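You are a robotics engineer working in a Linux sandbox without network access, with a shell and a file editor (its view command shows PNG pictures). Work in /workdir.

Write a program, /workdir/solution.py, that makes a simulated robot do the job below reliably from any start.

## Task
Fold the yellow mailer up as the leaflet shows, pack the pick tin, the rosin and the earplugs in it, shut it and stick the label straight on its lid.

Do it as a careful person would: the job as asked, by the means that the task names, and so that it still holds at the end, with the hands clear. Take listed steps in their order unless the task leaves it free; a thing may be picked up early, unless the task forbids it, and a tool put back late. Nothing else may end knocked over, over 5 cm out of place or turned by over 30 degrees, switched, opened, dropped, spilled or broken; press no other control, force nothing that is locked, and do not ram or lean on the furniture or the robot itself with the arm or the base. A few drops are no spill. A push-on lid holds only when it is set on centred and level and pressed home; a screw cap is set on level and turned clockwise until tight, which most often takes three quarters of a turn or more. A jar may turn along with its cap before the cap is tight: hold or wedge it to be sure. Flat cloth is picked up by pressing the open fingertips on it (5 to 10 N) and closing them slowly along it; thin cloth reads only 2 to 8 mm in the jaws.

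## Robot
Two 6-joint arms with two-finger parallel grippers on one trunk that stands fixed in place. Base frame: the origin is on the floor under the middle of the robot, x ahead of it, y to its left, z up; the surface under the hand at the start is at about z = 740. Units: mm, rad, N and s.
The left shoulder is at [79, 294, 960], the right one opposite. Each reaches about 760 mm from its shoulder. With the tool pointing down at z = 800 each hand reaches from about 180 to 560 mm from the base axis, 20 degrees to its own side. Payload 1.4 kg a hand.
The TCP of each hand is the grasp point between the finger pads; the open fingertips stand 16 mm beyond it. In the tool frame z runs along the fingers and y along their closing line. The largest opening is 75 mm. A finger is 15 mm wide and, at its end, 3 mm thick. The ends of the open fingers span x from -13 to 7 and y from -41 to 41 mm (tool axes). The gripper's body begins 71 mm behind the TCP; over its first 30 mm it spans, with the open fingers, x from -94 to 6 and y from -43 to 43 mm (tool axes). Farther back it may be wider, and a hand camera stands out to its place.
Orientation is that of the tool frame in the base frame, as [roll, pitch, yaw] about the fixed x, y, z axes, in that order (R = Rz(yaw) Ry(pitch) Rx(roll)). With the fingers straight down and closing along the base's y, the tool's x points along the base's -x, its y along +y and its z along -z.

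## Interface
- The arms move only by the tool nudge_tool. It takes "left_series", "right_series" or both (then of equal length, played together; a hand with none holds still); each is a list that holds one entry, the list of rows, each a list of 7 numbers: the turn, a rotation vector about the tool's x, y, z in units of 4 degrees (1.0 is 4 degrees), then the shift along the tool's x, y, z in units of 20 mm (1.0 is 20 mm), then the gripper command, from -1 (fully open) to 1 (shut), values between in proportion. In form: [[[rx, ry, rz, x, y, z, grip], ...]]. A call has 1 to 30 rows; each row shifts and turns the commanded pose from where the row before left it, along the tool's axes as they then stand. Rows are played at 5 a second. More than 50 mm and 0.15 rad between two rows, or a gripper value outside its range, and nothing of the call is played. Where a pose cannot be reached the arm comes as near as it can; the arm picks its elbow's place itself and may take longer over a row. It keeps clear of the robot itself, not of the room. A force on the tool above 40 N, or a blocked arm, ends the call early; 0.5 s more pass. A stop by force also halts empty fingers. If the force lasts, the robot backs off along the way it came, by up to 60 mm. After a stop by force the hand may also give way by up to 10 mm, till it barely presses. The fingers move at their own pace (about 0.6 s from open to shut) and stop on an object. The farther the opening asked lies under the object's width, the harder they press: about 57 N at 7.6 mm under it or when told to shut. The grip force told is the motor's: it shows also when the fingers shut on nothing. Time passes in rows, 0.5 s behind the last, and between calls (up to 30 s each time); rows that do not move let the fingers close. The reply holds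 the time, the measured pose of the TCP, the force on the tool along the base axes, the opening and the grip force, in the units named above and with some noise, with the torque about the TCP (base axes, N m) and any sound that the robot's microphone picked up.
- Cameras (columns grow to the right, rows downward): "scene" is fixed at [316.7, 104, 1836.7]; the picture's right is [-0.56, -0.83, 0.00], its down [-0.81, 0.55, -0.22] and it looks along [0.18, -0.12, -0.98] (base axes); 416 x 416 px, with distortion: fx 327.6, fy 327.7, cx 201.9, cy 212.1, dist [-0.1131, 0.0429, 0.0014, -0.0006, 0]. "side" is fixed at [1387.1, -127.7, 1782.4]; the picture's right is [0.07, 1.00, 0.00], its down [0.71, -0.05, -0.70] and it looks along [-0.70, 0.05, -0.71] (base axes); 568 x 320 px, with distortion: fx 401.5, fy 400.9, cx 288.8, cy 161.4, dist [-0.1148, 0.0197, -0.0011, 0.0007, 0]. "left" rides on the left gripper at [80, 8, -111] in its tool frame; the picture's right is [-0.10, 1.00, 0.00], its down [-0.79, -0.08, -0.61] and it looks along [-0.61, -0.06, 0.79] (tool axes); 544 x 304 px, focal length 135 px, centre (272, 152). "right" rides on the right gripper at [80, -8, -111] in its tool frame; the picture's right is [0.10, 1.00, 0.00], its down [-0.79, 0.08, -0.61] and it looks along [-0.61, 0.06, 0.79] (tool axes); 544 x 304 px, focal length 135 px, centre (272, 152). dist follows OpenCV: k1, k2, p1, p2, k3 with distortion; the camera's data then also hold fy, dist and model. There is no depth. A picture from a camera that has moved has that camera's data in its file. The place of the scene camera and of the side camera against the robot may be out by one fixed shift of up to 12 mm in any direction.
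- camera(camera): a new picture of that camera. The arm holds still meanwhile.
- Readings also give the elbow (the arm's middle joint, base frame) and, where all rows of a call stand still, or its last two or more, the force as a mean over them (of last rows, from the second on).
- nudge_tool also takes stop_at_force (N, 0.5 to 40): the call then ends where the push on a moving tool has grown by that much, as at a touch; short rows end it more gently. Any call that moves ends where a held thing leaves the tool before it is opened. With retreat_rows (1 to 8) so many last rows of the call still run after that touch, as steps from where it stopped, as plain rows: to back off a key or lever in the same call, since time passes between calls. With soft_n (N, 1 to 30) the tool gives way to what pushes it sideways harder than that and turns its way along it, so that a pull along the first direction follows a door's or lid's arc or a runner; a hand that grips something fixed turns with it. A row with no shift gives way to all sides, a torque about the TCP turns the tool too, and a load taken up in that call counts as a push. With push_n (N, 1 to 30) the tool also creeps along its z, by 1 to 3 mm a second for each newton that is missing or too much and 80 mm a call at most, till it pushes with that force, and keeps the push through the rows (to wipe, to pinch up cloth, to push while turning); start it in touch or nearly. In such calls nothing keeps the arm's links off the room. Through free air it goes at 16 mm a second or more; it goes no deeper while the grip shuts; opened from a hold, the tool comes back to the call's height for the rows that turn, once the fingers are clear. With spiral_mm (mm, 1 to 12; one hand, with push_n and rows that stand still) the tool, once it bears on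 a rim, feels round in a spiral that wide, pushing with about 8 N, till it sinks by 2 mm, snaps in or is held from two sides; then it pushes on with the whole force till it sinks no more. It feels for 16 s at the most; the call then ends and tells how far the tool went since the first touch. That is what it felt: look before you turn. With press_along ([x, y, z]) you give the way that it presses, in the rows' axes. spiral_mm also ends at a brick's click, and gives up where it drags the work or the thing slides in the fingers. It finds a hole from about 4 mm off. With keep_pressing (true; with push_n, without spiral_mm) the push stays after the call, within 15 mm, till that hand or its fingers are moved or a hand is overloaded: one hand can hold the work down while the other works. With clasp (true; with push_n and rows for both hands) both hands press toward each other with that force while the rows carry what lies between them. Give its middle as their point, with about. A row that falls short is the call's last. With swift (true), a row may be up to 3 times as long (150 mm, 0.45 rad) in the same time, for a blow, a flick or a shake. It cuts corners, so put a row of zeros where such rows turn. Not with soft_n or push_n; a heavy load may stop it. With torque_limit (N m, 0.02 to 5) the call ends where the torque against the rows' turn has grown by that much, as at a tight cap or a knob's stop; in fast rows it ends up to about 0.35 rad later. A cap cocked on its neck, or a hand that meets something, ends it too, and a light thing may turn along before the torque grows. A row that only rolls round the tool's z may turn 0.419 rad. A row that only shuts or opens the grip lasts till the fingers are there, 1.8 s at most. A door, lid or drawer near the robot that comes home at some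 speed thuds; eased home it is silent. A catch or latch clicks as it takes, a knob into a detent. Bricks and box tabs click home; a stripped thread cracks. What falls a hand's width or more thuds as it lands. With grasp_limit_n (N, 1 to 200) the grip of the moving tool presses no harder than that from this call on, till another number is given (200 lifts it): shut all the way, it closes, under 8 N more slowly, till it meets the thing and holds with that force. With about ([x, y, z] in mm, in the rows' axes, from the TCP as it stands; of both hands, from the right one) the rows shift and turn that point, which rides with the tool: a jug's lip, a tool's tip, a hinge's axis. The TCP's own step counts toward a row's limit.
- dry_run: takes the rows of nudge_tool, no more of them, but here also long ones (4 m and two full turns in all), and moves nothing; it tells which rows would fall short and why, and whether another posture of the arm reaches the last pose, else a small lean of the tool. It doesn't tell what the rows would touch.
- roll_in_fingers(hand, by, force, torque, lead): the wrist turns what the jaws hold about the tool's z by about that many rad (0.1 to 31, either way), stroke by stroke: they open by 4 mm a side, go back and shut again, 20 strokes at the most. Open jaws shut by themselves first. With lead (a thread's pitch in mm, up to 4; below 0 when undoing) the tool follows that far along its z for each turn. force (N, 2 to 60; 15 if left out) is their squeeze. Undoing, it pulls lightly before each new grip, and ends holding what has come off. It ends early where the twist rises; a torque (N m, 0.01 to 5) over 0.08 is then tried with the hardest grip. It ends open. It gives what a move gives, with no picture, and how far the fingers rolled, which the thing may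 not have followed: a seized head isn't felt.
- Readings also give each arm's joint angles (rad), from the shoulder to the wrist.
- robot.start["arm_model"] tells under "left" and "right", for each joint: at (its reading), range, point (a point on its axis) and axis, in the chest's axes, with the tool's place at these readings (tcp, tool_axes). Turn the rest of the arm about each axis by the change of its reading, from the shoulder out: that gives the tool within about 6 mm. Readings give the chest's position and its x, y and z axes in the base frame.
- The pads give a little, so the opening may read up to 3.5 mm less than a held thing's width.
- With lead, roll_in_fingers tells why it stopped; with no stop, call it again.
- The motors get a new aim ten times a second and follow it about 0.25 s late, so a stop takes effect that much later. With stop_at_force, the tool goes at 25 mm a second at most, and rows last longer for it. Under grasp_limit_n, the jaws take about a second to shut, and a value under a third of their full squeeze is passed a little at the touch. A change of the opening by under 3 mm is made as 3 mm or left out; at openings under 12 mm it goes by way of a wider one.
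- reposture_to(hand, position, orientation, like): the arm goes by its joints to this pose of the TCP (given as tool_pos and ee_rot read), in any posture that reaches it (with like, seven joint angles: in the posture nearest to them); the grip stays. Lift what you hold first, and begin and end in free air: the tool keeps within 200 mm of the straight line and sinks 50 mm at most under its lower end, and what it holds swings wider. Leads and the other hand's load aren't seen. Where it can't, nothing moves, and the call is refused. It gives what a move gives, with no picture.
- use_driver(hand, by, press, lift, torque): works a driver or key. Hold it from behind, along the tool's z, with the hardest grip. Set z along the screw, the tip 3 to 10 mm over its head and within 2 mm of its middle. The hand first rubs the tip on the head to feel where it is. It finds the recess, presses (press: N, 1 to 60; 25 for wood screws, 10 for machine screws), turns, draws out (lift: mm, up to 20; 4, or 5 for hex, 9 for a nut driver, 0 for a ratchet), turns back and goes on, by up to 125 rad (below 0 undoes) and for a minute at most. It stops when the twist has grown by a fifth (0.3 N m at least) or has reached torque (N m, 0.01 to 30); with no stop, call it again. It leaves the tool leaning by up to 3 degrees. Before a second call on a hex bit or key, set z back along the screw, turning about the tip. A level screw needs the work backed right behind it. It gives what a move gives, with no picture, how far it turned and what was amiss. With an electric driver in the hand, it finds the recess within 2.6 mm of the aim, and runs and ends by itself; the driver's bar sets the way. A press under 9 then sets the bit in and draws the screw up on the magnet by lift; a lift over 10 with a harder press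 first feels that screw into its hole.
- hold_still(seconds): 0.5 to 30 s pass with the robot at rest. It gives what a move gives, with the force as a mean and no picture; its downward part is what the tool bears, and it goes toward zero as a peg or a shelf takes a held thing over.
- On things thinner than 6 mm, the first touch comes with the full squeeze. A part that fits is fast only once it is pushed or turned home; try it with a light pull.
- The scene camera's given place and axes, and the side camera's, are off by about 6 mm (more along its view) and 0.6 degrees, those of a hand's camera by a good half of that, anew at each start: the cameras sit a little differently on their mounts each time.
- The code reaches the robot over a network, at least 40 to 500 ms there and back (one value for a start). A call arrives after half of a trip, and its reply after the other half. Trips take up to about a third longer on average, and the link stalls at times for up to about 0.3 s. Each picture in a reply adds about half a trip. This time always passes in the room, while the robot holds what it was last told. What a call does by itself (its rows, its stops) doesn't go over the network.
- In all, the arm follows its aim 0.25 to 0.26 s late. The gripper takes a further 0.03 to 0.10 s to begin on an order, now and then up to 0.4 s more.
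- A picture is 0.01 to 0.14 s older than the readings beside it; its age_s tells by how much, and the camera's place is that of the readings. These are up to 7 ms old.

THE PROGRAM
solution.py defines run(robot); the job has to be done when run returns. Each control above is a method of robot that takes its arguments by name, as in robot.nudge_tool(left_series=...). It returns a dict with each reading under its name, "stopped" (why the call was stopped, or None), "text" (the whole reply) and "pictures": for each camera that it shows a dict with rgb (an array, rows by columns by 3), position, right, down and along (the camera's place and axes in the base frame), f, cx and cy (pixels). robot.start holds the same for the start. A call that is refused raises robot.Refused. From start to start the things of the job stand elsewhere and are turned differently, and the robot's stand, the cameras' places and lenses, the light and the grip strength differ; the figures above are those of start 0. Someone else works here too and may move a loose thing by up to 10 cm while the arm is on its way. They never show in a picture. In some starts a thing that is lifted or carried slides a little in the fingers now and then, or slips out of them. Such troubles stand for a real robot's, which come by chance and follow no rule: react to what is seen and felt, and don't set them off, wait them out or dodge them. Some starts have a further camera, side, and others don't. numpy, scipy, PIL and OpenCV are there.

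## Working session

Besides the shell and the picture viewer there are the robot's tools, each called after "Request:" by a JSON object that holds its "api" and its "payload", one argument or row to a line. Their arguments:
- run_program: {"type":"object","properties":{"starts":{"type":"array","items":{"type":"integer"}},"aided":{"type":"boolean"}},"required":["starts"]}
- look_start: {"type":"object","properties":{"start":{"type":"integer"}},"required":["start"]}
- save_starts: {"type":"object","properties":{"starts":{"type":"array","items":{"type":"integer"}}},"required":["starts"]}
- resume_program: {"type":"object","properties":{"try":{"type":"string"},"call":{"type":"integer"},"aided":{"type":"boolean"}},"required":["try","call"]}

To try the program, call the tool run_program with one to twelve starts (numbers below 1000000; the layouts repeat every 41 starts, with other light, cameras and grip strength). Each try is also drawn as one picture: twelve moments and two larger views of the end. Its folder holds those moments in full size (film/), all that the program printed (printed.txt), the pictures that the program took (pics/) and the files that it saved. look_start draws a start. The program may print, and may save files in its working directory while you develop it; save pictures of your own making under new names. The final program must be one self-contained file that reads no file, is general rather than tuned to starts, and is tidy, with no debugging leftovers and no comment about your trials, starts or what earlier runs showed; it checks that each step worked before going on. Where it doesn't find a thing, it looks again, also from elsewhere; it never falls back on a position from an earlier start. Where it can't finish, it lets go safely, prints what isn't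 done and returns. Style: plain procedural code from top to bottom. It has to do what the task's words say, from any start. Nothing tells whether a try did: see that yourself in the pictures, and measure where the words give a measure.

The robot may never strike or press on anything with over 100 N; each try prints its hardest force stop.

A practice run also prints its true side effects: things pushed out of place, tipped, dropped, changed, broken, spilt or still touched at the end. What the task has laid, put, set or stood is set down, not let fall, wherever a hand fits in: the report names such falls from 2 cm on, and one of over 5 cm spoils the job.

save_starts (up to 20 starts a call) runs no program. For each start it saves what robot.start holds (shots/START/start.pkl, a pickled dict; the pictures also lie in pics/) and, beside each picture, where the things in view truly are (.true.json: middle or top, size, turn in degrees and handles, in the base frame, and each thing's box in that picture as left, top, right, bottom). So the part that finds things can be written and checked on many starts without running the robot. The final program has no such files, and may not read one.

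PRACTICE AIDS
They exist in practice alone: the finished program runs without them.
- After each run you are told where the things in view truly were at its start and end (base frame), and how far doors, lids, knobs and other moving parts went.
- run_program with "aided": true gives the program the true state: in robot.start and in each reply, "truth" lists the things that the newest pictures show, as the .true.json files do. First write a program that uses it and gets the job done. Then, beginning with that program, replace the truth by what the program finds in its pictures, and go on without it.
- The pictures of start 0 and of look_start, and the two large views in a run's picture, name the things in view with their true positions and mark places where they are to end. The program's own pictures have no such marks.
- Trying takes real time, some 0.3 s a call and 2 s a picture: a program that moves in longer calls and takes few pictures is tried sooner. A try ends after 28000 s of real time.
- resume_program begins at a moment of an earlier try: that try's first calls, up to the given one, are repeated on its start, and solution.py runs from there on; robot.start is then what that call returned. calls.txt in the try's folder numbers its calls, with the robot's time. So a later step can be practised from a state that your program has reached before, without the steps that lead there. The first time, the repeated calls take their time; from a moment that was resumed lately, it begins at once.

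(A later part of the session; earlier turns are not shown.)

```bash
cd /workdir && ls && wc -l src/*.py
```

```text
__pycache__
a.txt
b.txt
build.py
cal1.pkl
cal1.py
cal2.py
cal3.py
cam.py
chk.py
dev.py
dev2.py
devlib.py
ed.py
fake.py
fake2.py
fit0.py
fk.sh
geo.py
hv.py
kin.py
lag.py
lib.py
maps.py
mont.py
o.sh
o2.py
ov.py
pics
reach.py
runs
shots
show.py
sim.py
solution.py
src
start0
t.py
t2.py
tk.py
tkv.py
top.py
tr.py
truth.py
v
zoom.py
  345 src/10_motion.py
  409 src/20_vision.py
  123 src/25_paths.py
   52 src/30_survey.py
   87 src/35_things.py
   69 src/38_observe.py
  417 src/40_fold.py
  113 src/50_pack.py
  111 src/60_lid.py
   71 src/70_label.py
   75 src/90_run.py
 1872 total
```

```bash
cd /workdir && cat src/10_motion.py src/25_paths.py
```

```text
"""Fold the mailer, pack it, shut it and label it.

Lengths are in mm, forces in N, angles of poses and creases in degrees.
"""
import contextlib
import itertools
import re
from collections import namedtuple
from types import SimpleNamespace

import cv2
import numpy as np
from scipy.ndimage import map_coordinates
from scipy.sparse.csgraph import dijkstra
from scipy.spatial.distance import cdist
from scipy.spatial.transform import Rotation

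HANDS = ('left', 'right')
SIDE = {'left': 1, 'right': -1}
OTHER = {'left': 'right', 'right': 'left'}
TABLE = 740.0
UP = np.array([0.0, 0.0, 1.0])

S = SimpleNamespace()  # the robot and all that is known so far


class Mishap(Exception):
    """A move did not go as planned; its step may be tried again."""


class GiveUp(Exception):
    """A step of the job cannot be done."""


# ---------------------------------------------------------------- geometry

def turn(axis, rad):
    x, y, z = axis
    k = np.array([[0, -z, y], [z, 0, -x], [-y, x, 0]])
    return np.eye(3) + np.sin(rad) * k + (1 - np.cos(rad)) * k @ k


def rot_x(deg):
    return turn((1, 0, 0), np.radians(deg))


def rot_y(deg):
    return turn((0, 1, 0), np.radians(deg))


def rot_z(deg):
    return turn((0, 0, 1), np.radians(deg))


def from_vector(vector):
    size = np.linalg.norm(vector)
    return turn(vector / size, size) if size > 1e-12 else np.eye(3)


def to_vector(rot):
    return Rotation.from_matrix(rot).as_rotvec()


def vec(*values):
    return np.array(values, float)


def unit(vector):
    return vector / np.linalg.norm(vector, axis=-1, keepdims=True).clip(1e-9)


def limited(vector, size):
    return unit(vector) * min(np.linalg.norm(vector), size)


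def cos(deg):
    return np.cos(np.radians(deg))


def sin(deg):
    return np.sin(np.radians(deg))


def wrap(deg, period=360):
    return (deg + period / 2) % period - period / 2


def tool(yaw=0, tilt=0, roll=0, spin=0):
    """Tool pointing down, its fingers tilted ahead and rolled to the left, all turned by yaw."""
    return rot_z(yaw) @ rot_x(roll) @ rot_y(-tilt) @ np.diag([-1.0, 1, -1]) @ rot_z(spin)


# ---------------------------------------------------------------- arms

JOINTS = [0, 1, 3, 4, 5, 6]                         # the readings that belong to real joints
STIFFNESS = vec(80, 80, 80, 10, 10, 10)             # N m / rad
STICTION = vec(4.5, 14, 11, 7, 7.5, 7) / 1000       # rad by which a joint trails its aim
TIP = vec(0, 0, 14)                                 # end of the shut fingers in the tool frame
EYE, GAZE = vec(80, 0, -111), vec(-0.61, 0, 0.79)   # place and axis of the hand's camera in the tool frame
OPEN, SHUT = 75, 0
SLACK = 15                                          # degrees that the tool may be off where a joint is at its end
POSTURES = vec(0.5, 0.7, 1.4, 0.7, 1.57, 1.2), vec(0.5, 0.7, 1.4, 0.7, 1.57, -1.2)

Way = namedtuple('Way', 'point rot force tip jaws', defaults=((0, 0, 0), TIP, None))
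Box = namedtuple('Box', 'middle yaw size')
STAND = Box(vec(0, 0, 825), 0, (320, 900, 50))      # the plate that carries the arms


def read_arm(hand):
    model = S.reading['arm_model'][hand]
    chest = np.array(S.reading['chest position'])
    return SimpleNamespace(
        at=np.array(model['at'])[JOINTS], limits=np.array(model['range'])[JOINTS],
        points=np.array(model['point'])[JOINTS] + chest, axes=unit(np.array(model['axis'])[JOINTS]),
        tcp=np.array(model['tcp']) + chest, rot=Rotation.from_matrix(np.array(model['tool_axes']).T).as_matrix(),
        aim=read_pose(hand), offset=np.zeros(6), mount=np.zeros(6), opening=OPEN, load=[], source=None, holding=None)


def forward(hand, q):
    """Place, orientation and Jacobian of the TCP."""
    arm = S.arm[hand]
    rot, shift, points, axes = np.eye(3), np.zeros(3), [], []
    for point, axis, angle in zip(arm.points, arm.axes, q - arm.at):
        points.append(rot @ point + shift)
        axes.append(rot @ axis)
        rot = rot @ turn(axis, angle)
        shift = points[-1] - rot @ point
    tcp = rot @ arm.tcp + shift
    return tcp, rot @ arm.rot, np.vstack([np.cross(axes, tcp - points).T, np.transpose(axes)])


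def joint_range(hand):
    arm = S.arm[hand]
    return (arm.limits + arm.offset[:, None] + [0.03, -0.03]).T


def clear_of_stand(way):
    """The way with the tool leaning ahead as far as its camera needs to keep off the robot's stand."""
    lever = way.rot @ (EYE - way.tip)
    eye = way.point + lever
    lack = STAND.size[0] / 2 + 47 - max(0, eye[2] - 885) - eye[0]
    return way._replace(rot=rot_y(np.degrees(max(lack, 0) / max(lever[2], 60))) @ way.rot)


def joints_for(hand, way, near=None, slack=SLACK):
    """Joint angles that put the tip at its point, with the tool turned as asked or at most slack degrees
    otherwise; None where there are none."""
    low, high = joint_range(hand)
    way, best = clear_of_stand(way), (slack, None)
    for q in (S.arm[hand].goal if near is None else near, *POSTURES):
        for count in range(40):
            tcp, rot, jacobian = forward(hand, q)
            miss, twist = way.point - tcp - rot @ way.tip, to_vector(way.rot @ rot.T)
            weight, damping = (200, 25) if count < 8 else (25, 500)
            jacobian = np.vstack([jacobian[:3] + np.cross(jacobian[3:].T, rot @ way.tip).T, weight * jacobian[3:]])
            for _ in range(2):
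                change = np.linalg.solve(jacobian.T @ jacobian + damping * np.eye(6),
                                         jacobian.T @ np.r_[miss, weight * twist])
                jacobian[:, ((q <= low) & (change < 0)) | ((q >= high) & (change > 0))] = 0
            if np.abs(change).max() < 2e-4 and (count > 8 or np.linalg.norm(twist) < 1e-3):
                break
            q = np.clip(q + change * min(1, 0.4 / np.abs(change).max()), low, high)
        askew = np.degrees(np.linalg.norm(twist))
        if np.linalg.norm(miss) < 1.5 and askew < best[0]:
            best = askew, q
            if near is not None or askew < 1:
                break
    return best[1]


def read_joints(hand):
    return np.array(S.reading[hand + '_joint angles'])[JOINTS]


def read_pose(hand):
    return (np.array(S.reading[hand + '_tool_pos']),
            Rotation.from_euler('xyz', S.reading[hand + '_ee_rot']).as_matrix())


def where(hand, tip=TIP):
    """Where a point of the tool really is, and how the tool is turned."""
    tcp, rot, _ = forward(hand, read_joints(hand) + S.arm[hand].offset)
    return Way(tcp + rot @ tip, rot, tip=tip)


def felt(hand):
    return np.array(S.reading.get(hand + '_mean force', S.reading[hand + '_contact_force']))


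def opening(hand):
    return S.reading[hand + '_opening']


def take_over(hand):
    """Plan on from where the arm has come to rest."""
    arm = S.arm[hand]
    arm.goal, arm.force, arm.drift = read_joints(hand) + arm.offset, np.zeros(3), np.zeros(6)


def motor_aim(hand, motors):
    arm = S.arm[hand]
    return *forward(hand, np.clip(motors, *(arm.limits + [0.005, -0.005]).T))[:2], arm.opening


def aim_for(hand, q, force, tip):
    """The pose to command so that the soft arm rests at q while its tip pushes with this force."""
    arm = S.arm[hand]
    arm.drift = np.clip(arm.drift + (q - arm.goal) / 0.004, -1, 1)
    arm.goal, arm.force = q, force
    _, rot, jacobian = forward(hand, q)
    torque = (jacobian[:3].T @ force + jacobian[3:].T @ np.cross(rot @ tip, force)) / 1000
    motors = q - arm.offset + torque / STIFFNESS + arm.drift * STICTION
    return motor_aim(hand, motors)


def plan(hand, ways, step):
    """Aims that lead the tip along straight lines through these ways."""
    arm, aims = S.arm[hand], []
    for way in ways:
        arm.opening = arm.opening if way.jaws is None else way.jaws
        tcp, rot, _ = forward(hand, arm.goal)
        point, force, swing = tcp + rot @ way.tip, arm.force, to_vector(rot.T @ way.rot)
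        rows = np.linalg.norm([way.point - point, swing, way.force - force], axis=1) / (step, 0.1, 4)
        rows = max(1, int(np.ceil(rows.max() - 0.02)))
        for share in np.arange(1, rows + 1) / rows:
            between = Way(point + share * (way.point - point), rot @ from_vector(share * swing), tip=way.tip)
            q = joints_for(hand, between, arm.goal)
            if q is None or np.abs(q - arm.goal).max() > 0.7:
                take_over(hand)
                raise Mishap(f'the {hand} hand cannot reach {np.round(between.point)}')
            aims.append(aim_for(hand, q, force + share * (way.force - force), way.tip))
    return aims


def in_steps(hand, aims):
    """These aims, with more in between where a row cannot go that far."""
    steps, (start, facing) = [], S.arm[hand].aim
    for tcp, rot, jaws in aims:
        swing = to_vector(facing.T @ rot)
        parts = int(max(np.linalg.norm(tcp - start) / 49, np.linalg.norm(swing) / 0.147)) + 1
        steps += [(start + share * (tcp - start), facing @ from_vector(share * swing), jaws)
                  for share in np.arange(1, parts + 1) / parts]
        start, facing = tcp, rot
    return steps


def row_to(hand, tcp, rot, jaws):
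    (start, facing), S.arm[hand].aim = S.arm[hand].aim, (tcp, rot)
    return [*(np.degrees(to_vector(facing.T @ rot)) / 4).tolist(), *(facing.T @ (tcp - start) / 20).tolist(),
            float(1 - 2 * jaws / OPEN)]


def play(aims, rest=0, **options):
    """Play the aims of one or both hands. Any stop takes the aims of both hands away,
    so a hand that holds something down is given its own back."""
    moving, trouble = list(aims), None
    while any(aims.values()) or rest:
        aims = {hand: in_steps(hand, aims[hand]) for hand in aims}
        count, rest = max(map(len, aims.values())) + rest, 0
        for hand, steps in aims.items():
            steps += (steps[-1:] or [(*S.arm[hand].aim, S.arm[hand].opening)]) * (count - len(steps))
        S.reading = S.robot.nudge_tool(**options, **{hand + '_series': [[row_to(hand, *aim) for aim in steps[:30]]]
                                                     for hand, steps in aims.items()})
        S.clicks += S.reading['text'].count('click')
        stop = S.reading['stopped']
        lost = re.search(r'row (\d+).*held thing left', stop or '')
        aims = {hand: steps[int(lost[1]) - 1 if lost else 30:] for hand, steps in aims.items()}
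        if stop:
            for hand in HANDS:
                aims.setdefault(hand, [] if trouble else [(*S.arm[hand].aim, S.arm[hand].opening)])
                S.arm[hand].aim = read_pose(hand)
        if not lost and (stop or 'out of reach' in S.reading['text']):
            for hand in HANDS if trouble else moving:
                S.arm[hand].aim = read_pose(hand)
                take_over(hand)
            aims = {hand: aims[hand] for hand in aims if not trouble and hand not in moving}
            trouble, options = stop or 'a pose was out of reach', {}
    if trouble:
        raise Mishap(trouble)


def move(hand, *ways, step=30, rest=0, jaws=None, **options):
    """Lead the tip along straight lines, by step mm a row."""
    if jaws is not None:
        S.arm[hand].opening = jaws
    play({hand: plan(hand, ways, step)}, rest, **options)


def plan_swing(hand, ways):
    """Aims that turn all joints evenly from way to way."""
    arm, aims = S.arm[hand], []
    for way in ways:
        start, end = arm.goal, joints_for(hand, way)
        if end is None:
            take_over(hand)
            raise Mishap(f'the {hand} hand cannot reach {np.round(way.point)}')
        rows = int(np.linalg.norm((end - start) * vec(1.3, 1, 1, 1, 1, 1)) / 0.12) + 1
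        aims += [aim_for(hand, start + (end - start) * row / rows, np.zeros(3), TIP) for row in range(1, rows + 1)]
    return aims


def swing(hand, *ways, rest=0, jaws=None):
    """Go through free air."""
    if jaws is not None:
        S.arm[hand].opening = jaws
    play({hand: plan_swing(hand, ways)}, rest)


def settle(hand, within=1.5):
    """Take up what the joints' friction has left of the last move."""
    arm = S.arm[hand]
    for _ in range(3):
        miss = arm.goal - arm.offset - read_joints(hand)
        if np.linalg.norm(forward(hand, arm.goal)[0] - where(hand, np.zeros(3)).point) < within:
            return
        off = np.abs(miss) > 0.002
        onward = arm.drift * miss > 0
        drift = np.where(onward, arm.drift + miss / STICTION, 0.9 * np.sign(miss))
        arm.drift = np.where(off, drift, 0).clip(-2.5, 2.5)
        play({hand: [motor_aim(hand, arm.goal - arm.offset + arm.drift * STICTION)]}, rest=1)


def follow(hand, ways, across, most=3):
    """Take the ways one by one; while a load keeps the tip off its place along the direction across, push harder."""
    extra = 0
    for way in ways:
        move(hand, way._replace(force=way.force + extra * across), step=10, rest=1)
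        extra = np.clip(extra + (way.point - where(hand, way.tip).point) @ across / 9, -most, most)


def set_jaws(hand, width, rest=3, **options):
    S.arm[hand].opening = width
    play({hand: []}, rest, **options)


def wait(seconds):
    S.reading = S.robot.hold_still(seconds=seconds)


def begin(robot):
    S.robot, S.reading = robot, robot.start
    S.arm = {hand: read_arm(hand) for hand in HANDS}
    S.things, S.clicks, S.latched = {'stand': STAND}, 0, []
    for hand in HANDS:
        take_over(hand)


# ---------------------------------------------------------------- ways through free air

FINGER = [(0, 2, 10, 6), (-8, 3, -2, 9), (-2, 5, -18, 9), (-20, 4, -14, 9), (-34, 6, -28, 10), (-6, 9, -38, 13),
          (-50, 9, -42, 12), (-28, 12, -52, 15), (-2, 13, -58, 14), (-68, 12, -56, 14), (-88, 13, -62, 13)]
RAIL = [(x, y, -82, 16) for x in (-82, -56, -32, -6) for y in (-37, -12, 12, 37)]
MOTORS = [(-44, 0, -112, 34), (-44, 0, -140, 34), (-44, 0, -168, 34)]
CAMERA = [(82, 0, -112, 22), (52, 0, -120, 12), (28, 0, -122, 12), (2, 0, -122, 14)]


def arm_balls(hand):
    """Balls that fill an arm's shape: for each joint, the centres and radii of those that it carries."""
    arm = S.arm[hand]
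    shoulder, elbow, wrist, hinge = arm.points[1:5]
    knee = wrist + 0.97 * turn(arm.axes[3], 0.24) @ (elbow - wrist)
    fingers = [(x, side * (y + arm.opening / 2), z, radius) for x, y, z, radius in FINGER for side in (1, -1)]
    balls = np.array(fingers + RAIL + MOTORS + CAMERA + arm.load, float)
    return {1: (np.linspace(shoulder, elbow, 7), np.full(7, 44)), 2: (np.linspace(knee, wrist, 8), np.full(8, 38)),
            3: (np.array([hinge + 30 * arm.axes[4], (wrist + hinge) / 2]), np.full(2, 38)),
            5: (arm.tcp + balls[:, :3] @ arm.rot.T, balls[:, 3])}


def balls_at(hand, postures):
    """The balls' centres for each of these postures, and their radii."""
    arm, balls = S.arm[hand], arm_balls(hand)
    rot, shift, centres = np.eye(3)[None], np.zeros((1, 3)), []
    for joint, angles in enumerate((np.atleast_2d(postures) - arm.at).T):
        pivot = rot @ arm.points[joint] + shift
        rot = rot @ Rotation.from_rotvec(np.outer(angles, arm.axes[joint])).as_matrix()
        shift = pivot - rot @ arm.points[joint]
        if joint in balls:
            centres.append(balls[joint][0] @ rot.transpose(0, 2, 1) + shift[:, None])
    return np.concatenate(centres, axis=1), np.concatenate([radii for _, radii in balls.values()])


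def card_distance(points, mailer, skip=()):
    """How far the points are from the mailer; 80 stands for more."""
    distance = np.full(points.shape[:-1], 80.0)
    for name, (rot, shift) in unfold(mailer).items():
        local, corners = (points - shift) @ rot, np.array(PANELS[name].outline, float)
        near = np.linalg.norm(local - local.clip((*corners.min(axis=0), 0), (*corners.max(axis=0), 0)), axis=-1) < 80
        if name not in skip and near.any():
            sides, offsets = np.roll(corners, -1, axis=0) - corners, local[near][:, None, :2] - corners
            cross = sides[:, 0] * offsets[..., 1] - sides[:, 1] * offsets[..., 0]
            shares = ((offsets * sides).sum(axis=-1) / (sides ** 2).sum(axis=-1)).clip(0, 1)
            beside = np.linalg.norm(offsets - shares[..., None] * sides, axis=-1).min(axis=1)
            beside[(cross >= 0).all(axis=1) | (cross <= 0).all(axis=1)] = 0
            distance[near] = np.minimum(distance[near], np.hypot(beside, local[near][:, 2]) - CARD / 2)
    return distance


def box_distance(points, box):
    local = (points - box.middle) @ rot_z(box.yaw)
    return np.linalg.norm((np.abs(local) - np.array(box.size) / 2).clip(0), axis=-1)


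def room(hand, postures, skip=()):
    """For each posture, how far the arm keeps from all around it that is not named in skip."""
    centres, radii = balls_at(hand, postures)
    others, sizes = balls_at(OTHER[hand], S.arm[OTHER[hand]].goal)
    gaps = [(cdist(centres.reshape(-1, 3), others[0]) - sizes).min(axis=1).reshape(centres.shape[:2]),
            card_distance(centres, S.mailer, skip), centres[..., 2] - TABLE + 100 * ('table' in skip)]
    gaps += [box_distance(centres, box) for name, box in S.things.items() if name not in skip]
    return (np.min(gaps, axis=0) - radii).min(axis=1)


def stations(start, end, step):
    return np.linspace(start, end, int(np.linalg.norm((end - start) * vec(1.3, 1, 1, 1, 1, 1)) / step) + 2)


def route(hand, end):
    """The postures of a short way to the end that keeps clear of everything."""
    arm, chance = S.arm[hand], np.random.default_rng(1)
    ends = np.array([arm.goal, end])
    tight, places = room(hand, ends), balls_at(hand, ends)[0]

    def is_clear(postures, margin):
        away = np.linalg.norm(balls_at(hand, postures)[0][:, None] - places, axis=-1).mean(axis=-1)
        return room(hand, postures) > np.minimum(margin, (tight - 2 + away * margin / 150).min(axis=1))

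    if is_clear(stations(*ends, 0.04), 25).all():
        return [end]
    nodes = [*ends, joints_for(hand, home(hand))]
    for posture in ends:
        tcp, rot, _ = forward(hand, posture)
        for back, up, out in itertools.product((0, 50, 110), (0, 50, 120), (0, 100)):
            point = tcp + rot @ TIP - back * rot[:, 2] + (0, SIDE[hand] * out, up)
            nodes.append(joints_for(hand, Way(point, rot), posture))
    nodes = np.array([node for node in nodes if node is not None])
    for margin in (25, 18, 12, 6):
        blend = chance.random((50, 1))
        more = blend * chance.choice(nodes, 50) + (1 - blend) * chance.choice(nodes, 50) + chance.normal(0, 0.2, (50, 6))
        usable = np.vstack([nodes[2:], more.clip(*joint_range(hand))])
        usable = np.vstack([ends, usable[is_clear(usable, margin)]])
        lengths, tried = cdist(usable, usable) + 0.3, set()
        for _ in range(400):
            before, path = dijkstra(lengths, indices=1, return_predecessors=True)[1], [0]
            while before[path[-1]] >= 0:
                path.append(before[path[-1]])
            if path[-1] != 1:
                break
            legs = [leg for leg in zip(path, path[1:]) if leg not in tried]
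            if not legs:
                return usable[path[1:]]
            leg = min(legs, key=min)
            tried.add(leg)
            if not is_clear(stations(*usable[list(leg)], 0.04), margin).all():
                lengths[leg] = lengths[leg[::-1]] = 0
    raise Mishap(f'the {hand} hand finds no free way')


def travel(hand, way, jaws=None, rest=0):
    """Go round all that is in the way; the jaws take their opening on the way."""
    arm, end = S.arm[hand], joints_for(hand, way)
    if end is None:
        raise Mishap(f'the {hand} hand cannot reach {np.round(way.point)}')
    if jaws is not None:
        arm.opening = jaws
    aims = []
    for posture in route(hand, end):
        aims += aims[-1:] + [aim_for(hand, q, np.zeros(3), TIP) for q in stations(arm.goal, posture, 0.12)[1:]]
    play({hand: aims}, rest)
```

```bash
cd /workdir && cat src/40_fold.py
```

```text
# ---------------------------------------------------------------- holding and sliding

def spot(x, y, z=0):
    """The place in the room of a point in the mailer's frame."""
    return vec(S.mailer['x'], S.mailer['y'], TABLE) + along(x, y, z)


def along(x, y, z=0):
    """A direction of the mailer's frame in the room."""
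    return rot_z(S.mailer['yaw']) @ (x, y, z)


def facing(hand, *angles):
    """A hand's orientation in the mailer's frame."""
    return rot_z(S.mailer['yaw']) @ hand_tool(hand, *angles)


def lowest_corner(rot, y=0):
    """The corner of the fingertips that touches first from above."""
    return TIP + (-5 * np.clip(rot[2, 0] / 0.1, -1, 1), y, 0)


def backed_off(way, by):
    return Way(way.point - by * way.rot[:, 2], way.rot, tip=way.tip)


def raised(way, by, down=0):
    return way._replace(point=way.point + by * UP, force=way.force - down * UP)


def together(ways, step=30, rest=0):
    play({hand: plan(hand, ways[hand], step) for hand in ways}, rest)


def press(ways, force, jaws):
    """Come down with these hands and keep pressing."""
    for hand, way in ways.items():
        travel(hand, raised(way, 35), jaws)
        S.arm[hand].holding = way
    together({hand: [raised(way, 10)] for hand, way in ways.items()}, step=20)
    together({hand: [raised(way, 0, min(3, force)), raised(way, 0, force)] for hand, way in ways.items()}, step=4, rest=1)


def hold(hand, point, rot, force, jaws=SHUT):
    press({hand: Way(point, rot, tip=lowest_corner(rot))}, force, jaws)


def lean(hand, force):
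    """Change the force of a hand that holds the mailer down."""
    move(hand, S.arm[hand].holding._replace(force=force), step=4, rest=1)


def let_go(*hands):
    ways = {hand: S.arm[hand].holding for hand in hands}
    ways = {hand: way._replace(point=where(hand, way.tip).point * (1, 1, 0) + way.point * UP)
            for hand, way in ways.items()}
    together({hand: [way] for hand, way in ways.items()}, rest=1)
    together({hand: [raised(way, 10), raised(way, 35)] for hand, way in ways.items()})
    for hand in hands:
        S.arm[hand].holding = None


def withdraw():
    """Draw both hands back from whatever they were doing; one that carries nothing opens a little first."""
    for hand in sorted(HANDS, key=lambda hand: S.arm[hand].holding is not None):
        with contextlib.suppress(Mishap):
            take_over(hand)
            S.arm[hand].holding = None
            if not S.arm[hand].load:
                set_jaws(hand, min(OPEN, opening(hand) + 14), grasp_limit_n=200)
            if room(hand, S.arm[hand].goal)[0] < 15:
                move(hand, raised(backed_off(where(hand), 45), 10), step=10)


def attempt(what, step):
    try:
        step()
    except Mishap as trouble:
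        print(f'{what}: {trouble}')
        withdraw()


def achieve(what, is_done, step, *creases, tries=4):
    """Take a step, look at these creases, and take it again until it is seen to have worked."""
    for _ in range(tries):
        if is_done():
            return
        attempt(what, step)
        observe(*creases)
    if not is_done():
        raise GiveUp(what)


def pose():
    return vec(*(S.mailer[name] for name in ('x', 'y', 'yaw')))


def slide(points, *poses, force=9, roll=-10):
    """Slide the mailer through these poses under the fingertips of both hands; a hand that lags pushes harder."""
    def fingertip(hand):
        return Way(spot(*points[hand]), rot_z(S.mailer['yaw'] - middle) @ hand_tool(hand, 0, 0, roll))

    middle, push, extra = (S.mailer['yaw'] + poses[-1][2]) / 2, {}, dict.fromkeys(HANDS, np.zeros(3))
    press({hand: fingertip(hand) for hand in HANDS}, force, SHUT)
    height = {hand: (where(hand).point - fingertip(hand).point)[2] + 0.4 * force for hand in HANDS}
    path = [place for start, end in zip([pose(), *poses], poses)
            for place in np.linspace(start, end, 2 + int(np.linalg.norm((end - start) * (1, 1, 4)) / 16))[1:]]
    for number, place in enumerate(path + path[-1:] * 4):
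        S.mailer.update(zip(('x', 'y', 'yaw'), place))
        for hand in HANDS:
            before, S.arm[hand].holding = S.arm[hand].holding, raised(fingertip(hand), height[hand])
            if number < len(path):
                push[hand] = force * (0.33 * unit((S.arm[hand].holding.point - before.point) * (1, 1, 0)) - UP)
        together({hand: [S.arm[hand].holding._replace(force=push[hand] + extra[hand])] for hand in HANDS}, step=8)
        miss = {hand: (spot(*points[hand]) - where(hand).point) * (1, 1, 0) for hand in HANDS}
        if number >= len(path) - 1 and max(map(np.linalg.norm, miss.values())) < 3.5:
            break
        extra = {hand: limited(extra[hand] + miss[hand] / 9, 0.55 * force) for hand in HANDS}
    let_go(*HANDS)


def handy_points(*poses):
    """A point of the flat blank for each hand, such that both stay apart and within easy reach in these poses."""
    points = [*itertools.product((-35, 0, 35), range(-225, 226, 30), [CARD]),
              *itertools.product((-105, 95, 160), (-70, 0, 70), [CARD])]
    paths = np.array([[rot_z(yaw) @ point + (x, y, TABLE) for x, y, yaw in poses] for point in points])
    cramped = 3 * (270 - paths[..., 0]).clip(0) + 5 * (90 - box_distance(paths, S.things['feeder'])).clip(0)
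    left, right = ((np.linalg.norm(paths - (60, side * 300, TABLE), axis=-1).clip(380) + cramped).max(axis=1)
                   for side in SIDE.values())
    apart = (paths[:, None, :, 1] - paths[None, :, :, 1]).min(axis=-1)
    cost = np.maximum.outer(left, right) + 0.1 * np.add.outer(left, right) + 5 * (220 - apart).clip(0) + 0.02 * apart
    return {hand: points[index] for hand, index in zip(HANDS, np.unravel_index(cost.argmin(), cost.shape))}


def palm_on_wall(hand, down=0, height=80, cock=0):
    """The gripper's body on top of a side wall that stands between its fingers."""
    return Way(spot(-44, SIDE[hand] * (100 + 0.3 * cock), height - 62), facing(hand, 0, 40, cock), -down * UP,
               vec(6, 0, -71) - 62 * facing(hand, 0, 40)[2])


def drag(hand, target):
    """Move the open box by a finished side wall."""
    travel(hand, palm_on_wall(hand, height=170), 40)
    move(hand, palm_on_wall(hand, height=90), step=12, rest=1)
    set_jaws(hand, SHUT)
    S.mailer.update(zip(('x', 'y', 'yaw'), target))
    move(hand, palm_on_wall(hand, height=91), step=8, rest=1)
    settle(hand, 3)
    set_jaws(hand, 40)
    move(hand, palm_on_wall(hand, height=170), step=15)


def shift_mailer(target):
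    """Move the mailer in the way that suits how far it is folded."""
    if S.mailer['lid'] > 80:
        slide({hand: (0, SIDE[hand] * 78, HEIGHT) for hand in HANDS}, target, force=6, roll=-24)
    elif S.latched:
        drag(S.latched[0], target)
    elif S.mailer['back'] > 15:
        slide({hand: (0, SIDE[hand] * (225 if S.mailer[hand + ' inner'] < 8 else 140), CARD) for hand in HANDS}, target)
    else:
        poses = pose() * (1, 0, 1) + (0, target[1], 0), target
        slide(handy_points(pose(), *poses), *poses)


def put_at(x, y, yaw, within=(14, 4.5)):
    """Bring the mailer to this place, unless a half-folded side wall or lid leaves no hold for that."""
    for _ in range(4):
        if np.hypot(*(pose()[:2] - (x, y))) < within[0] and abs(S.mailer['yaw'] - yaw) < within[1]:
            return
        if 25 < S.mailer['lid'] < 80 or not S.latched and max(S.mailer[hand + ' outer'] for hand in HANDS) > 15:
            return
        attempt('moving the mailer', lambda: shift_mailer(vec(x, y, yaw)))
        observe()


# ---------------------------------------------------------------- front and back wall

def on_arc(name, x, y, angle):
    """With a crease at this angle: a point of its panel, the way out from the crease and the way it folds."""
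    rot, shift = unfold({**S.mailer, name: angle})[name]
    return shift + rot @ (x, y, 0), rot @ (*PANELS[name].outward, 0), rot[:, 2]


def pry(hand, name, x, y, to, tilt=0):
    """Raise a flat panel by its edge. The pad of the outer finger first lifts it a little by friction,
    then takes it again further up the pad and bends it over."""
    def at_edge(angle, push, bend=0.0, tilt=0, depth=0, gap=0):
        rot = facing(hand, 0, tilt, -10)
        point, outward, normal = on_arc(name, x, y, angle)
        tip = lowest_corner(rot, SIDE[hand] * 25) + depth * rot[2]
        return Way(point - CARD / 2 * normal + gap * outward + floor * UP, rot, bend * normal - push * outward, tip)

    def slipped(angle):
        way = at_edge(angle, 0)
        return np.linalg.norm(way.point - where(hand, way.tip).point) > 32

    floor, flat = 0, S.mailer[name] < 12
    travel(hand, raised(at_edge(0, 0, gap=8 if flat else 20, tilt=0 if flat else tilt), 40 if flat else 70), 50)
    lean(OTHER[hand], along(0, SIDE[hand] * 4.5, -21))
    for firm in (4, 6, 8) if flat else ():
        move(hand, raised(at_edge(0, 0, gap=7), 9), step=20, rest=1)
        settle(hand, 3)
        move(hand, raised(at_edge(0, 0, gap=6), 1, down=firm), step=2, rest=1)
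        floor = where(hand, at_edge(0, 0).tip).point[2] - TABLE + 1
        for _ in range(5):
            move(hand, raised(at_edge(0, 3), 0, down=1.5), step=2, rest=1)
            if felt(hand)[2] < 7:
                break
            floor += 0.7
        move(hand, raised(at_edge(0, 9), 0, down=3), step=3, rest=1)
        if not slipped(0):
            move(hand, *[at_edge(angle, 9, 1.4) for angle in range(4, 45, 4)], step=10, rest=3)
        lifted = not slipped(44)
        move(hand, *[at_edge(36, 6, 0.7)] * lifted, at_edge(28, 3), at_edge(24, 0, gap=12), step=8)
        if lifted:
            break
    move(hand, at_edge(10, 0, gap=14, tilt=tilt), raised(at_edge(0, 0, gap=10, tilt=tilt), 3), step=8, rest=1)
    move(hand, raised(at_edge(0, 6, tilt=tilt), 3), step=4, rest=1)
    move(hand, *[at_edge(angle, np.interp(angle, (45, 80), (6, 1)), 1.4, tilt, np.interp(angle, (45, 80), (7, 14)))
                 for angle in range(12, to + 1, 4)], step=10, rest=6)
    lean(OTHER[hand], -18 * UP)
    move(hand, *[at_edge(angle, 0, 0, tilt, 14) for angle in range(to - 10, 49, -10)], at_edge(50, 0, tilt=tilt, gap=25),
         step=15)
    S.mailer[name] = 45


# Which hand raises a wall by its ear, where and how askew it pinches, and the ear's angle on the way.
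STROKE = (0, 30, 60, 90, 120, 146)
RAISING = {'back': ('left', (108, 124, 0), 23, (42, 38, 27, 8, -10, -15)),
           'front': ('right', (-113, -128, 0), 31, (40, 37, 30, 6, -17, -24))}


def ear_grip(wall, angle, down=0, bend=None):
    """The grip on a wall's ear when the wall stands at this angle."""
    hand, point, askew, bends = RAISING[wall]
    ear = f'{hand} {wall} ear'
    rot, shift = unfold({**S.mailer, wall: angle, ear: np.interp(angle, STROKE, bends) if bend is None else bend})[ear]
    return Way(shift + rot @ point, rot @ rot_z(-askew) @ hand_tool(hand, roll=-90), -down * UP)


def pinch(hand, grip, jaws, approach=50):
    """Go along the fingers to this grip and shut them on the card."""
    travel(hand, backed_off(grip, approach), jaws)
    move(hand, backed_off(grip, approach - 12), step=6, rest=1)
    settle(hand)
    move(hand, grip, step=7, rest=1)
    set_jaws(hand, SHUT, rest=5)
    if opening(hand) < 1.2:
        raise Mishap('the fingers missed the card')


def raise_wall(wall):
    """Pry up an ear of the wall, pinch it and bend the wall far over by it, so that it stays upright."""
    hand, point, _, _ = RAISING[wall]
    ear, other = f'{hand} {wall} ear', OTHER[hand]
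    if wall == 'back':
        put_at(S.work[0], S.work[1], 12 + 0.1 * (S.work[0] - 345) + 0.07 * S.work[1])
    else:
        put_at(400 - 0.22 * S.work[1], S.work[1], 17 + 0.1 * S.work[1])
    if S.mailer[wall] < 20 and S.mailer[ear] < 28:
        hold(other, spot(15 * np.sign(point[0]), SIDE[other] * 5, CARD), facing(other, -70, 35), 18, OPEN)
        pry(hand, ear, 95 * np.sign(point[0]), SIDE[hand] * 155, 88)
        let_go(other)
        observe(ear)
        if S.mailer[ear] < 28:
            raise Mishap('the ear stayed flat')
    start = max(S.mailer[wall], 0)
    pinch(hand, ear_grip(wall, start, bend=S.mailer[ear]), 26)
    move(hand, *[ear_grip(wall, angle, 3) for angle in np.linspace(start, STROKE[-1], 38)], step=10, rest=1)
    if opening(hand) < 1.2:
        raise Mishap('the ear slipped out')
    wait(12)
    move(hand, *[ear_grip(wall, angle, 3) for angle in range(STROKE[-1], 89, -4)], step=10, rest=1)
    set_jaws(hand, 20)
    S.mailer.update({wall: 84, ear: 5})
    move(hand, backed_off(ear_grip(wall, 90), 45), step=15)


# ---------------------------------------------------------------- ears

# For the ears of each wall: where the fingertips push, and the hand's angles at 0 and at 145 degrees.
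TUCKING = {'back': (82, (-15, 5, -60), (15, 20, -60)), 'front': (-72, (-80, 45, 30), (-84, 50, 0))}


def bend_over(hand, name, behind, top, run_up=22):
    """Push a flap far over with the shut fingers and keep it there until its crease has given."""
    start = S.mailer[name]
    travel(hand, backed_off(behind(start - run_up), 45), SHUT)
    move(hand, behind(start - run_up), step=12, rest=1)
    move(hand, *[behind(angle, 1.5) for angle in np.linspace(start, top, int((top - start) / 8) + 2)], step=10, rest=2)
    wait(10)
    move(hand, *map(behind, range(top - 10, 64, -12)), backed_off(behind(66), 50), step=15)
    S.mailer[name] = 88


def hold_bottom(hand, force=18):
    x, roll = (14, 12) if hand == 'left' else (-5, 0)
    hold(hand, spot(x, SIDE[hand] * (22 if S.latched else 38), CARD), facing(hand, -90, 30, roll), force)


def fold_ear(hand, wall):
    def behind(angle, force=0):
        x, first, last = TUCKING[wall]
        point, _, normal = on_arc(ear, x, SIDE[hand] * 143, angle)
        rot = facing(hand, *(vec(*first) + (vec(*last) - first) * np.clip(angle / 145, 0, 1)))
        return Way(point - 6 * normal, rot, force * normal)

    ear = f'{hand} {wall} ear'
    put_at(388 - 0.2 * S.work[1] if wall == 'back' else 400 + 0.12 * S.work[1], S.work[1], -1, within=(18, 4))
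    hold_bottom(OTHER[hand])
    bend_over(hand, ear, behind, 148)
    let_go(OTHER[hand])


def straighten(wall):
    """Push a leaning wall upright again."""
    def behind(angle, force=0):
        x, y, angles = {'back': (95, 88, (-6, 4, -64)), 'front': (-117, 70, (-80, 35, 32))}[wall]
        point, _, normal = on_arc(wall, x, y, angle)
        return Way(point - 6 * normal, facing('left', *angles), force * normal)

    start = S.mailer[wall]
    hold_bottom('right')
    travel('left', backed_off(behind(start - 18), 35), SHUT)
    move('left', behind(start - 18), *[behind(angle, 1.3) for angle in np.linspace(start, 93, 5)], step=10, rest=2)
    move('left', behind(66), backed_off(behind(66), 80), step=12)
    S.mailer[wall] = 84
    let_go('right')


# ---------------------------------------------------------------- side walls

def inner_grip(hand, outer, inner, force=0):
    """The grip on an inner wall when it and the outer wall stand at these angles."""
    rot, shift = unfold({**S.mailer, hand + ' outer': outer, hand + ' rim': 0, hand + ' inner': inner})[hand + ' inner']
    return Way(shift + rot @ (-30, SIDE[hand] * 230, 0), rot @ hand_tool(hand, 0, 15, -90),
               force * on_arc(hand + ' outer', 0, 0, outer)[2])


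def astride(hand, outer, depth=28, lean=58, jaws=54, push=1.7):
    """Jaws round the fold of a side wall, the outer fingertip on the outer wall at depth under the fold."""
    point, _, normal = on_arc(hand + ' outer', 15, SIDE[hand] * (184 - depth), outer)
    return Way(point - CARD / 2 * normal, facing(hand, 0, 40, -lean), push * normal,
               TIP + (0, SIDE[hand] * jaws / 2, 0), jaws)


def inner_angle(hand):
    return S.mailer[hand + ' rim'] + S.mailer[hand + ' inner']


def lift_side(hand):
    """Pinch the inner wall and stand the outer wall up by it."""
    outer, inner = max(S.mailer[hand + ' outer'], 0), inner_angle(hand)
    pinch(hand, inner_grip(hand, outer, inner), 40)
    move(hand, *[inner_grip(hand, *angles, min(1.5, angles[0] / 10)) for angles in np.linspace((outer, inner), (90, 12), 19)],
         step=10, rest=2)
    wait(8)
    move(hand, *[inner_grip(hand, *angles) for angles in np.linspace((85, 20), (55, 32), 7)], step=10)
    set_jaws(hand, 30)
    S.mailer.update({hand + ' outer': 48, hand + ' inner': 40})
    move(hand, backed_off(inner_grip(hand, 55, 32), 45), step=15)


def roll_side(hand):
    """Push the outer wall upright and close the jaws round the fold, so that the inner wall rolls in."""
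    outer = S.mailer[hand + ' outer']
    travel(hand, backed_off(astride(hand, outer), 80), 54)
    move(hand, astride(hand, outer, push=0), step=10, rest=2)
    move(hand, *[astride(hand, angle) for angle in np.linspace(outer, 90, 8)], step=10, rest=2)
    keys = (28, 58, 54), (34, 40, 50), (42, 15, 46), (52, 0, 34), (58, 0, 27)
    move(hand, *[astride(hand, 90, *between) for start, end in zip(keys, keys[1:])
                 for between in np.linspace(start, end, 5)[1:]], step=10, rest=2)
    S.mailer.update({f'{hand} {name}': 90 for name in ('outer', 'rim', 'inner')})


def latch(hand):
    """Press the inner wall's tabs into their slots. A tight grip would keep the wall from sinking, so the
    loose jaws are cocked a little more before each press, until the tabs are over the slots and click."""
    clicks = S.clicks
    for cock in (0, 4, 6, 8, 10, 12, 14) * 2:
        with contextlib.suppress(Mishap):
            if cock == 0:
                move(hand, palm_on_wall(hand, height=84), palm_on_wall(hand, 8), jaws=24, step=5, rest=2)
                set_jaws(hand, SHUT)
                set_jaws(hand, 14)
            else:
                move(hand, palm_on_wall(hand, 3, cock=cock), step=4, rest=2)
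                move(hand, palm_on_wall(hand, 25, cock=cock), step=4, rest=2)
        if S.clicks > clicks:
            S.latched.append(hand)
            with contextlib.suppress(Mishap):
                move(hand, palm_on_wall(hand, 8), palm_on_wall(hand, 24), jaws=20, step=4, rest=2)
            break
    else:
        S.mailer = bent({**S.mailer, hand + ' outer': 51}, hand + ' inner', 113)
    move(hand, palm_on_wall(hand, height=82), step=6, rest=1)
    set_jaws(hand, 26 if hand in S.latched else 60, rest=2)
    move(hand, palm_on_wall(hand, height=175), step=15)


def fold_side(hand):
    """Take a side wall one stage on: pry up its inner wall, stand it up, or roll it in."""
    put_at(400, S.work[1], 0.03 * S.work[1], within=(25, 7))
    if S.mailer[hand + ' outer'] > 28:
        hold_bottom(OTHER[hand], 12)
        roll_side(hand)
        latch(hand)
    elif inner_angle(hand) > 32:
        hold_bottom(OTHER[hand], 12)
        lift_side(hand)
    else:
        hold_bottom(OTHER[hand])
        pry(hand, hand + ' inner', -10, SIDE[hand] * 257, 112, tilt=28)
    let_go(OTHER[hand])
```

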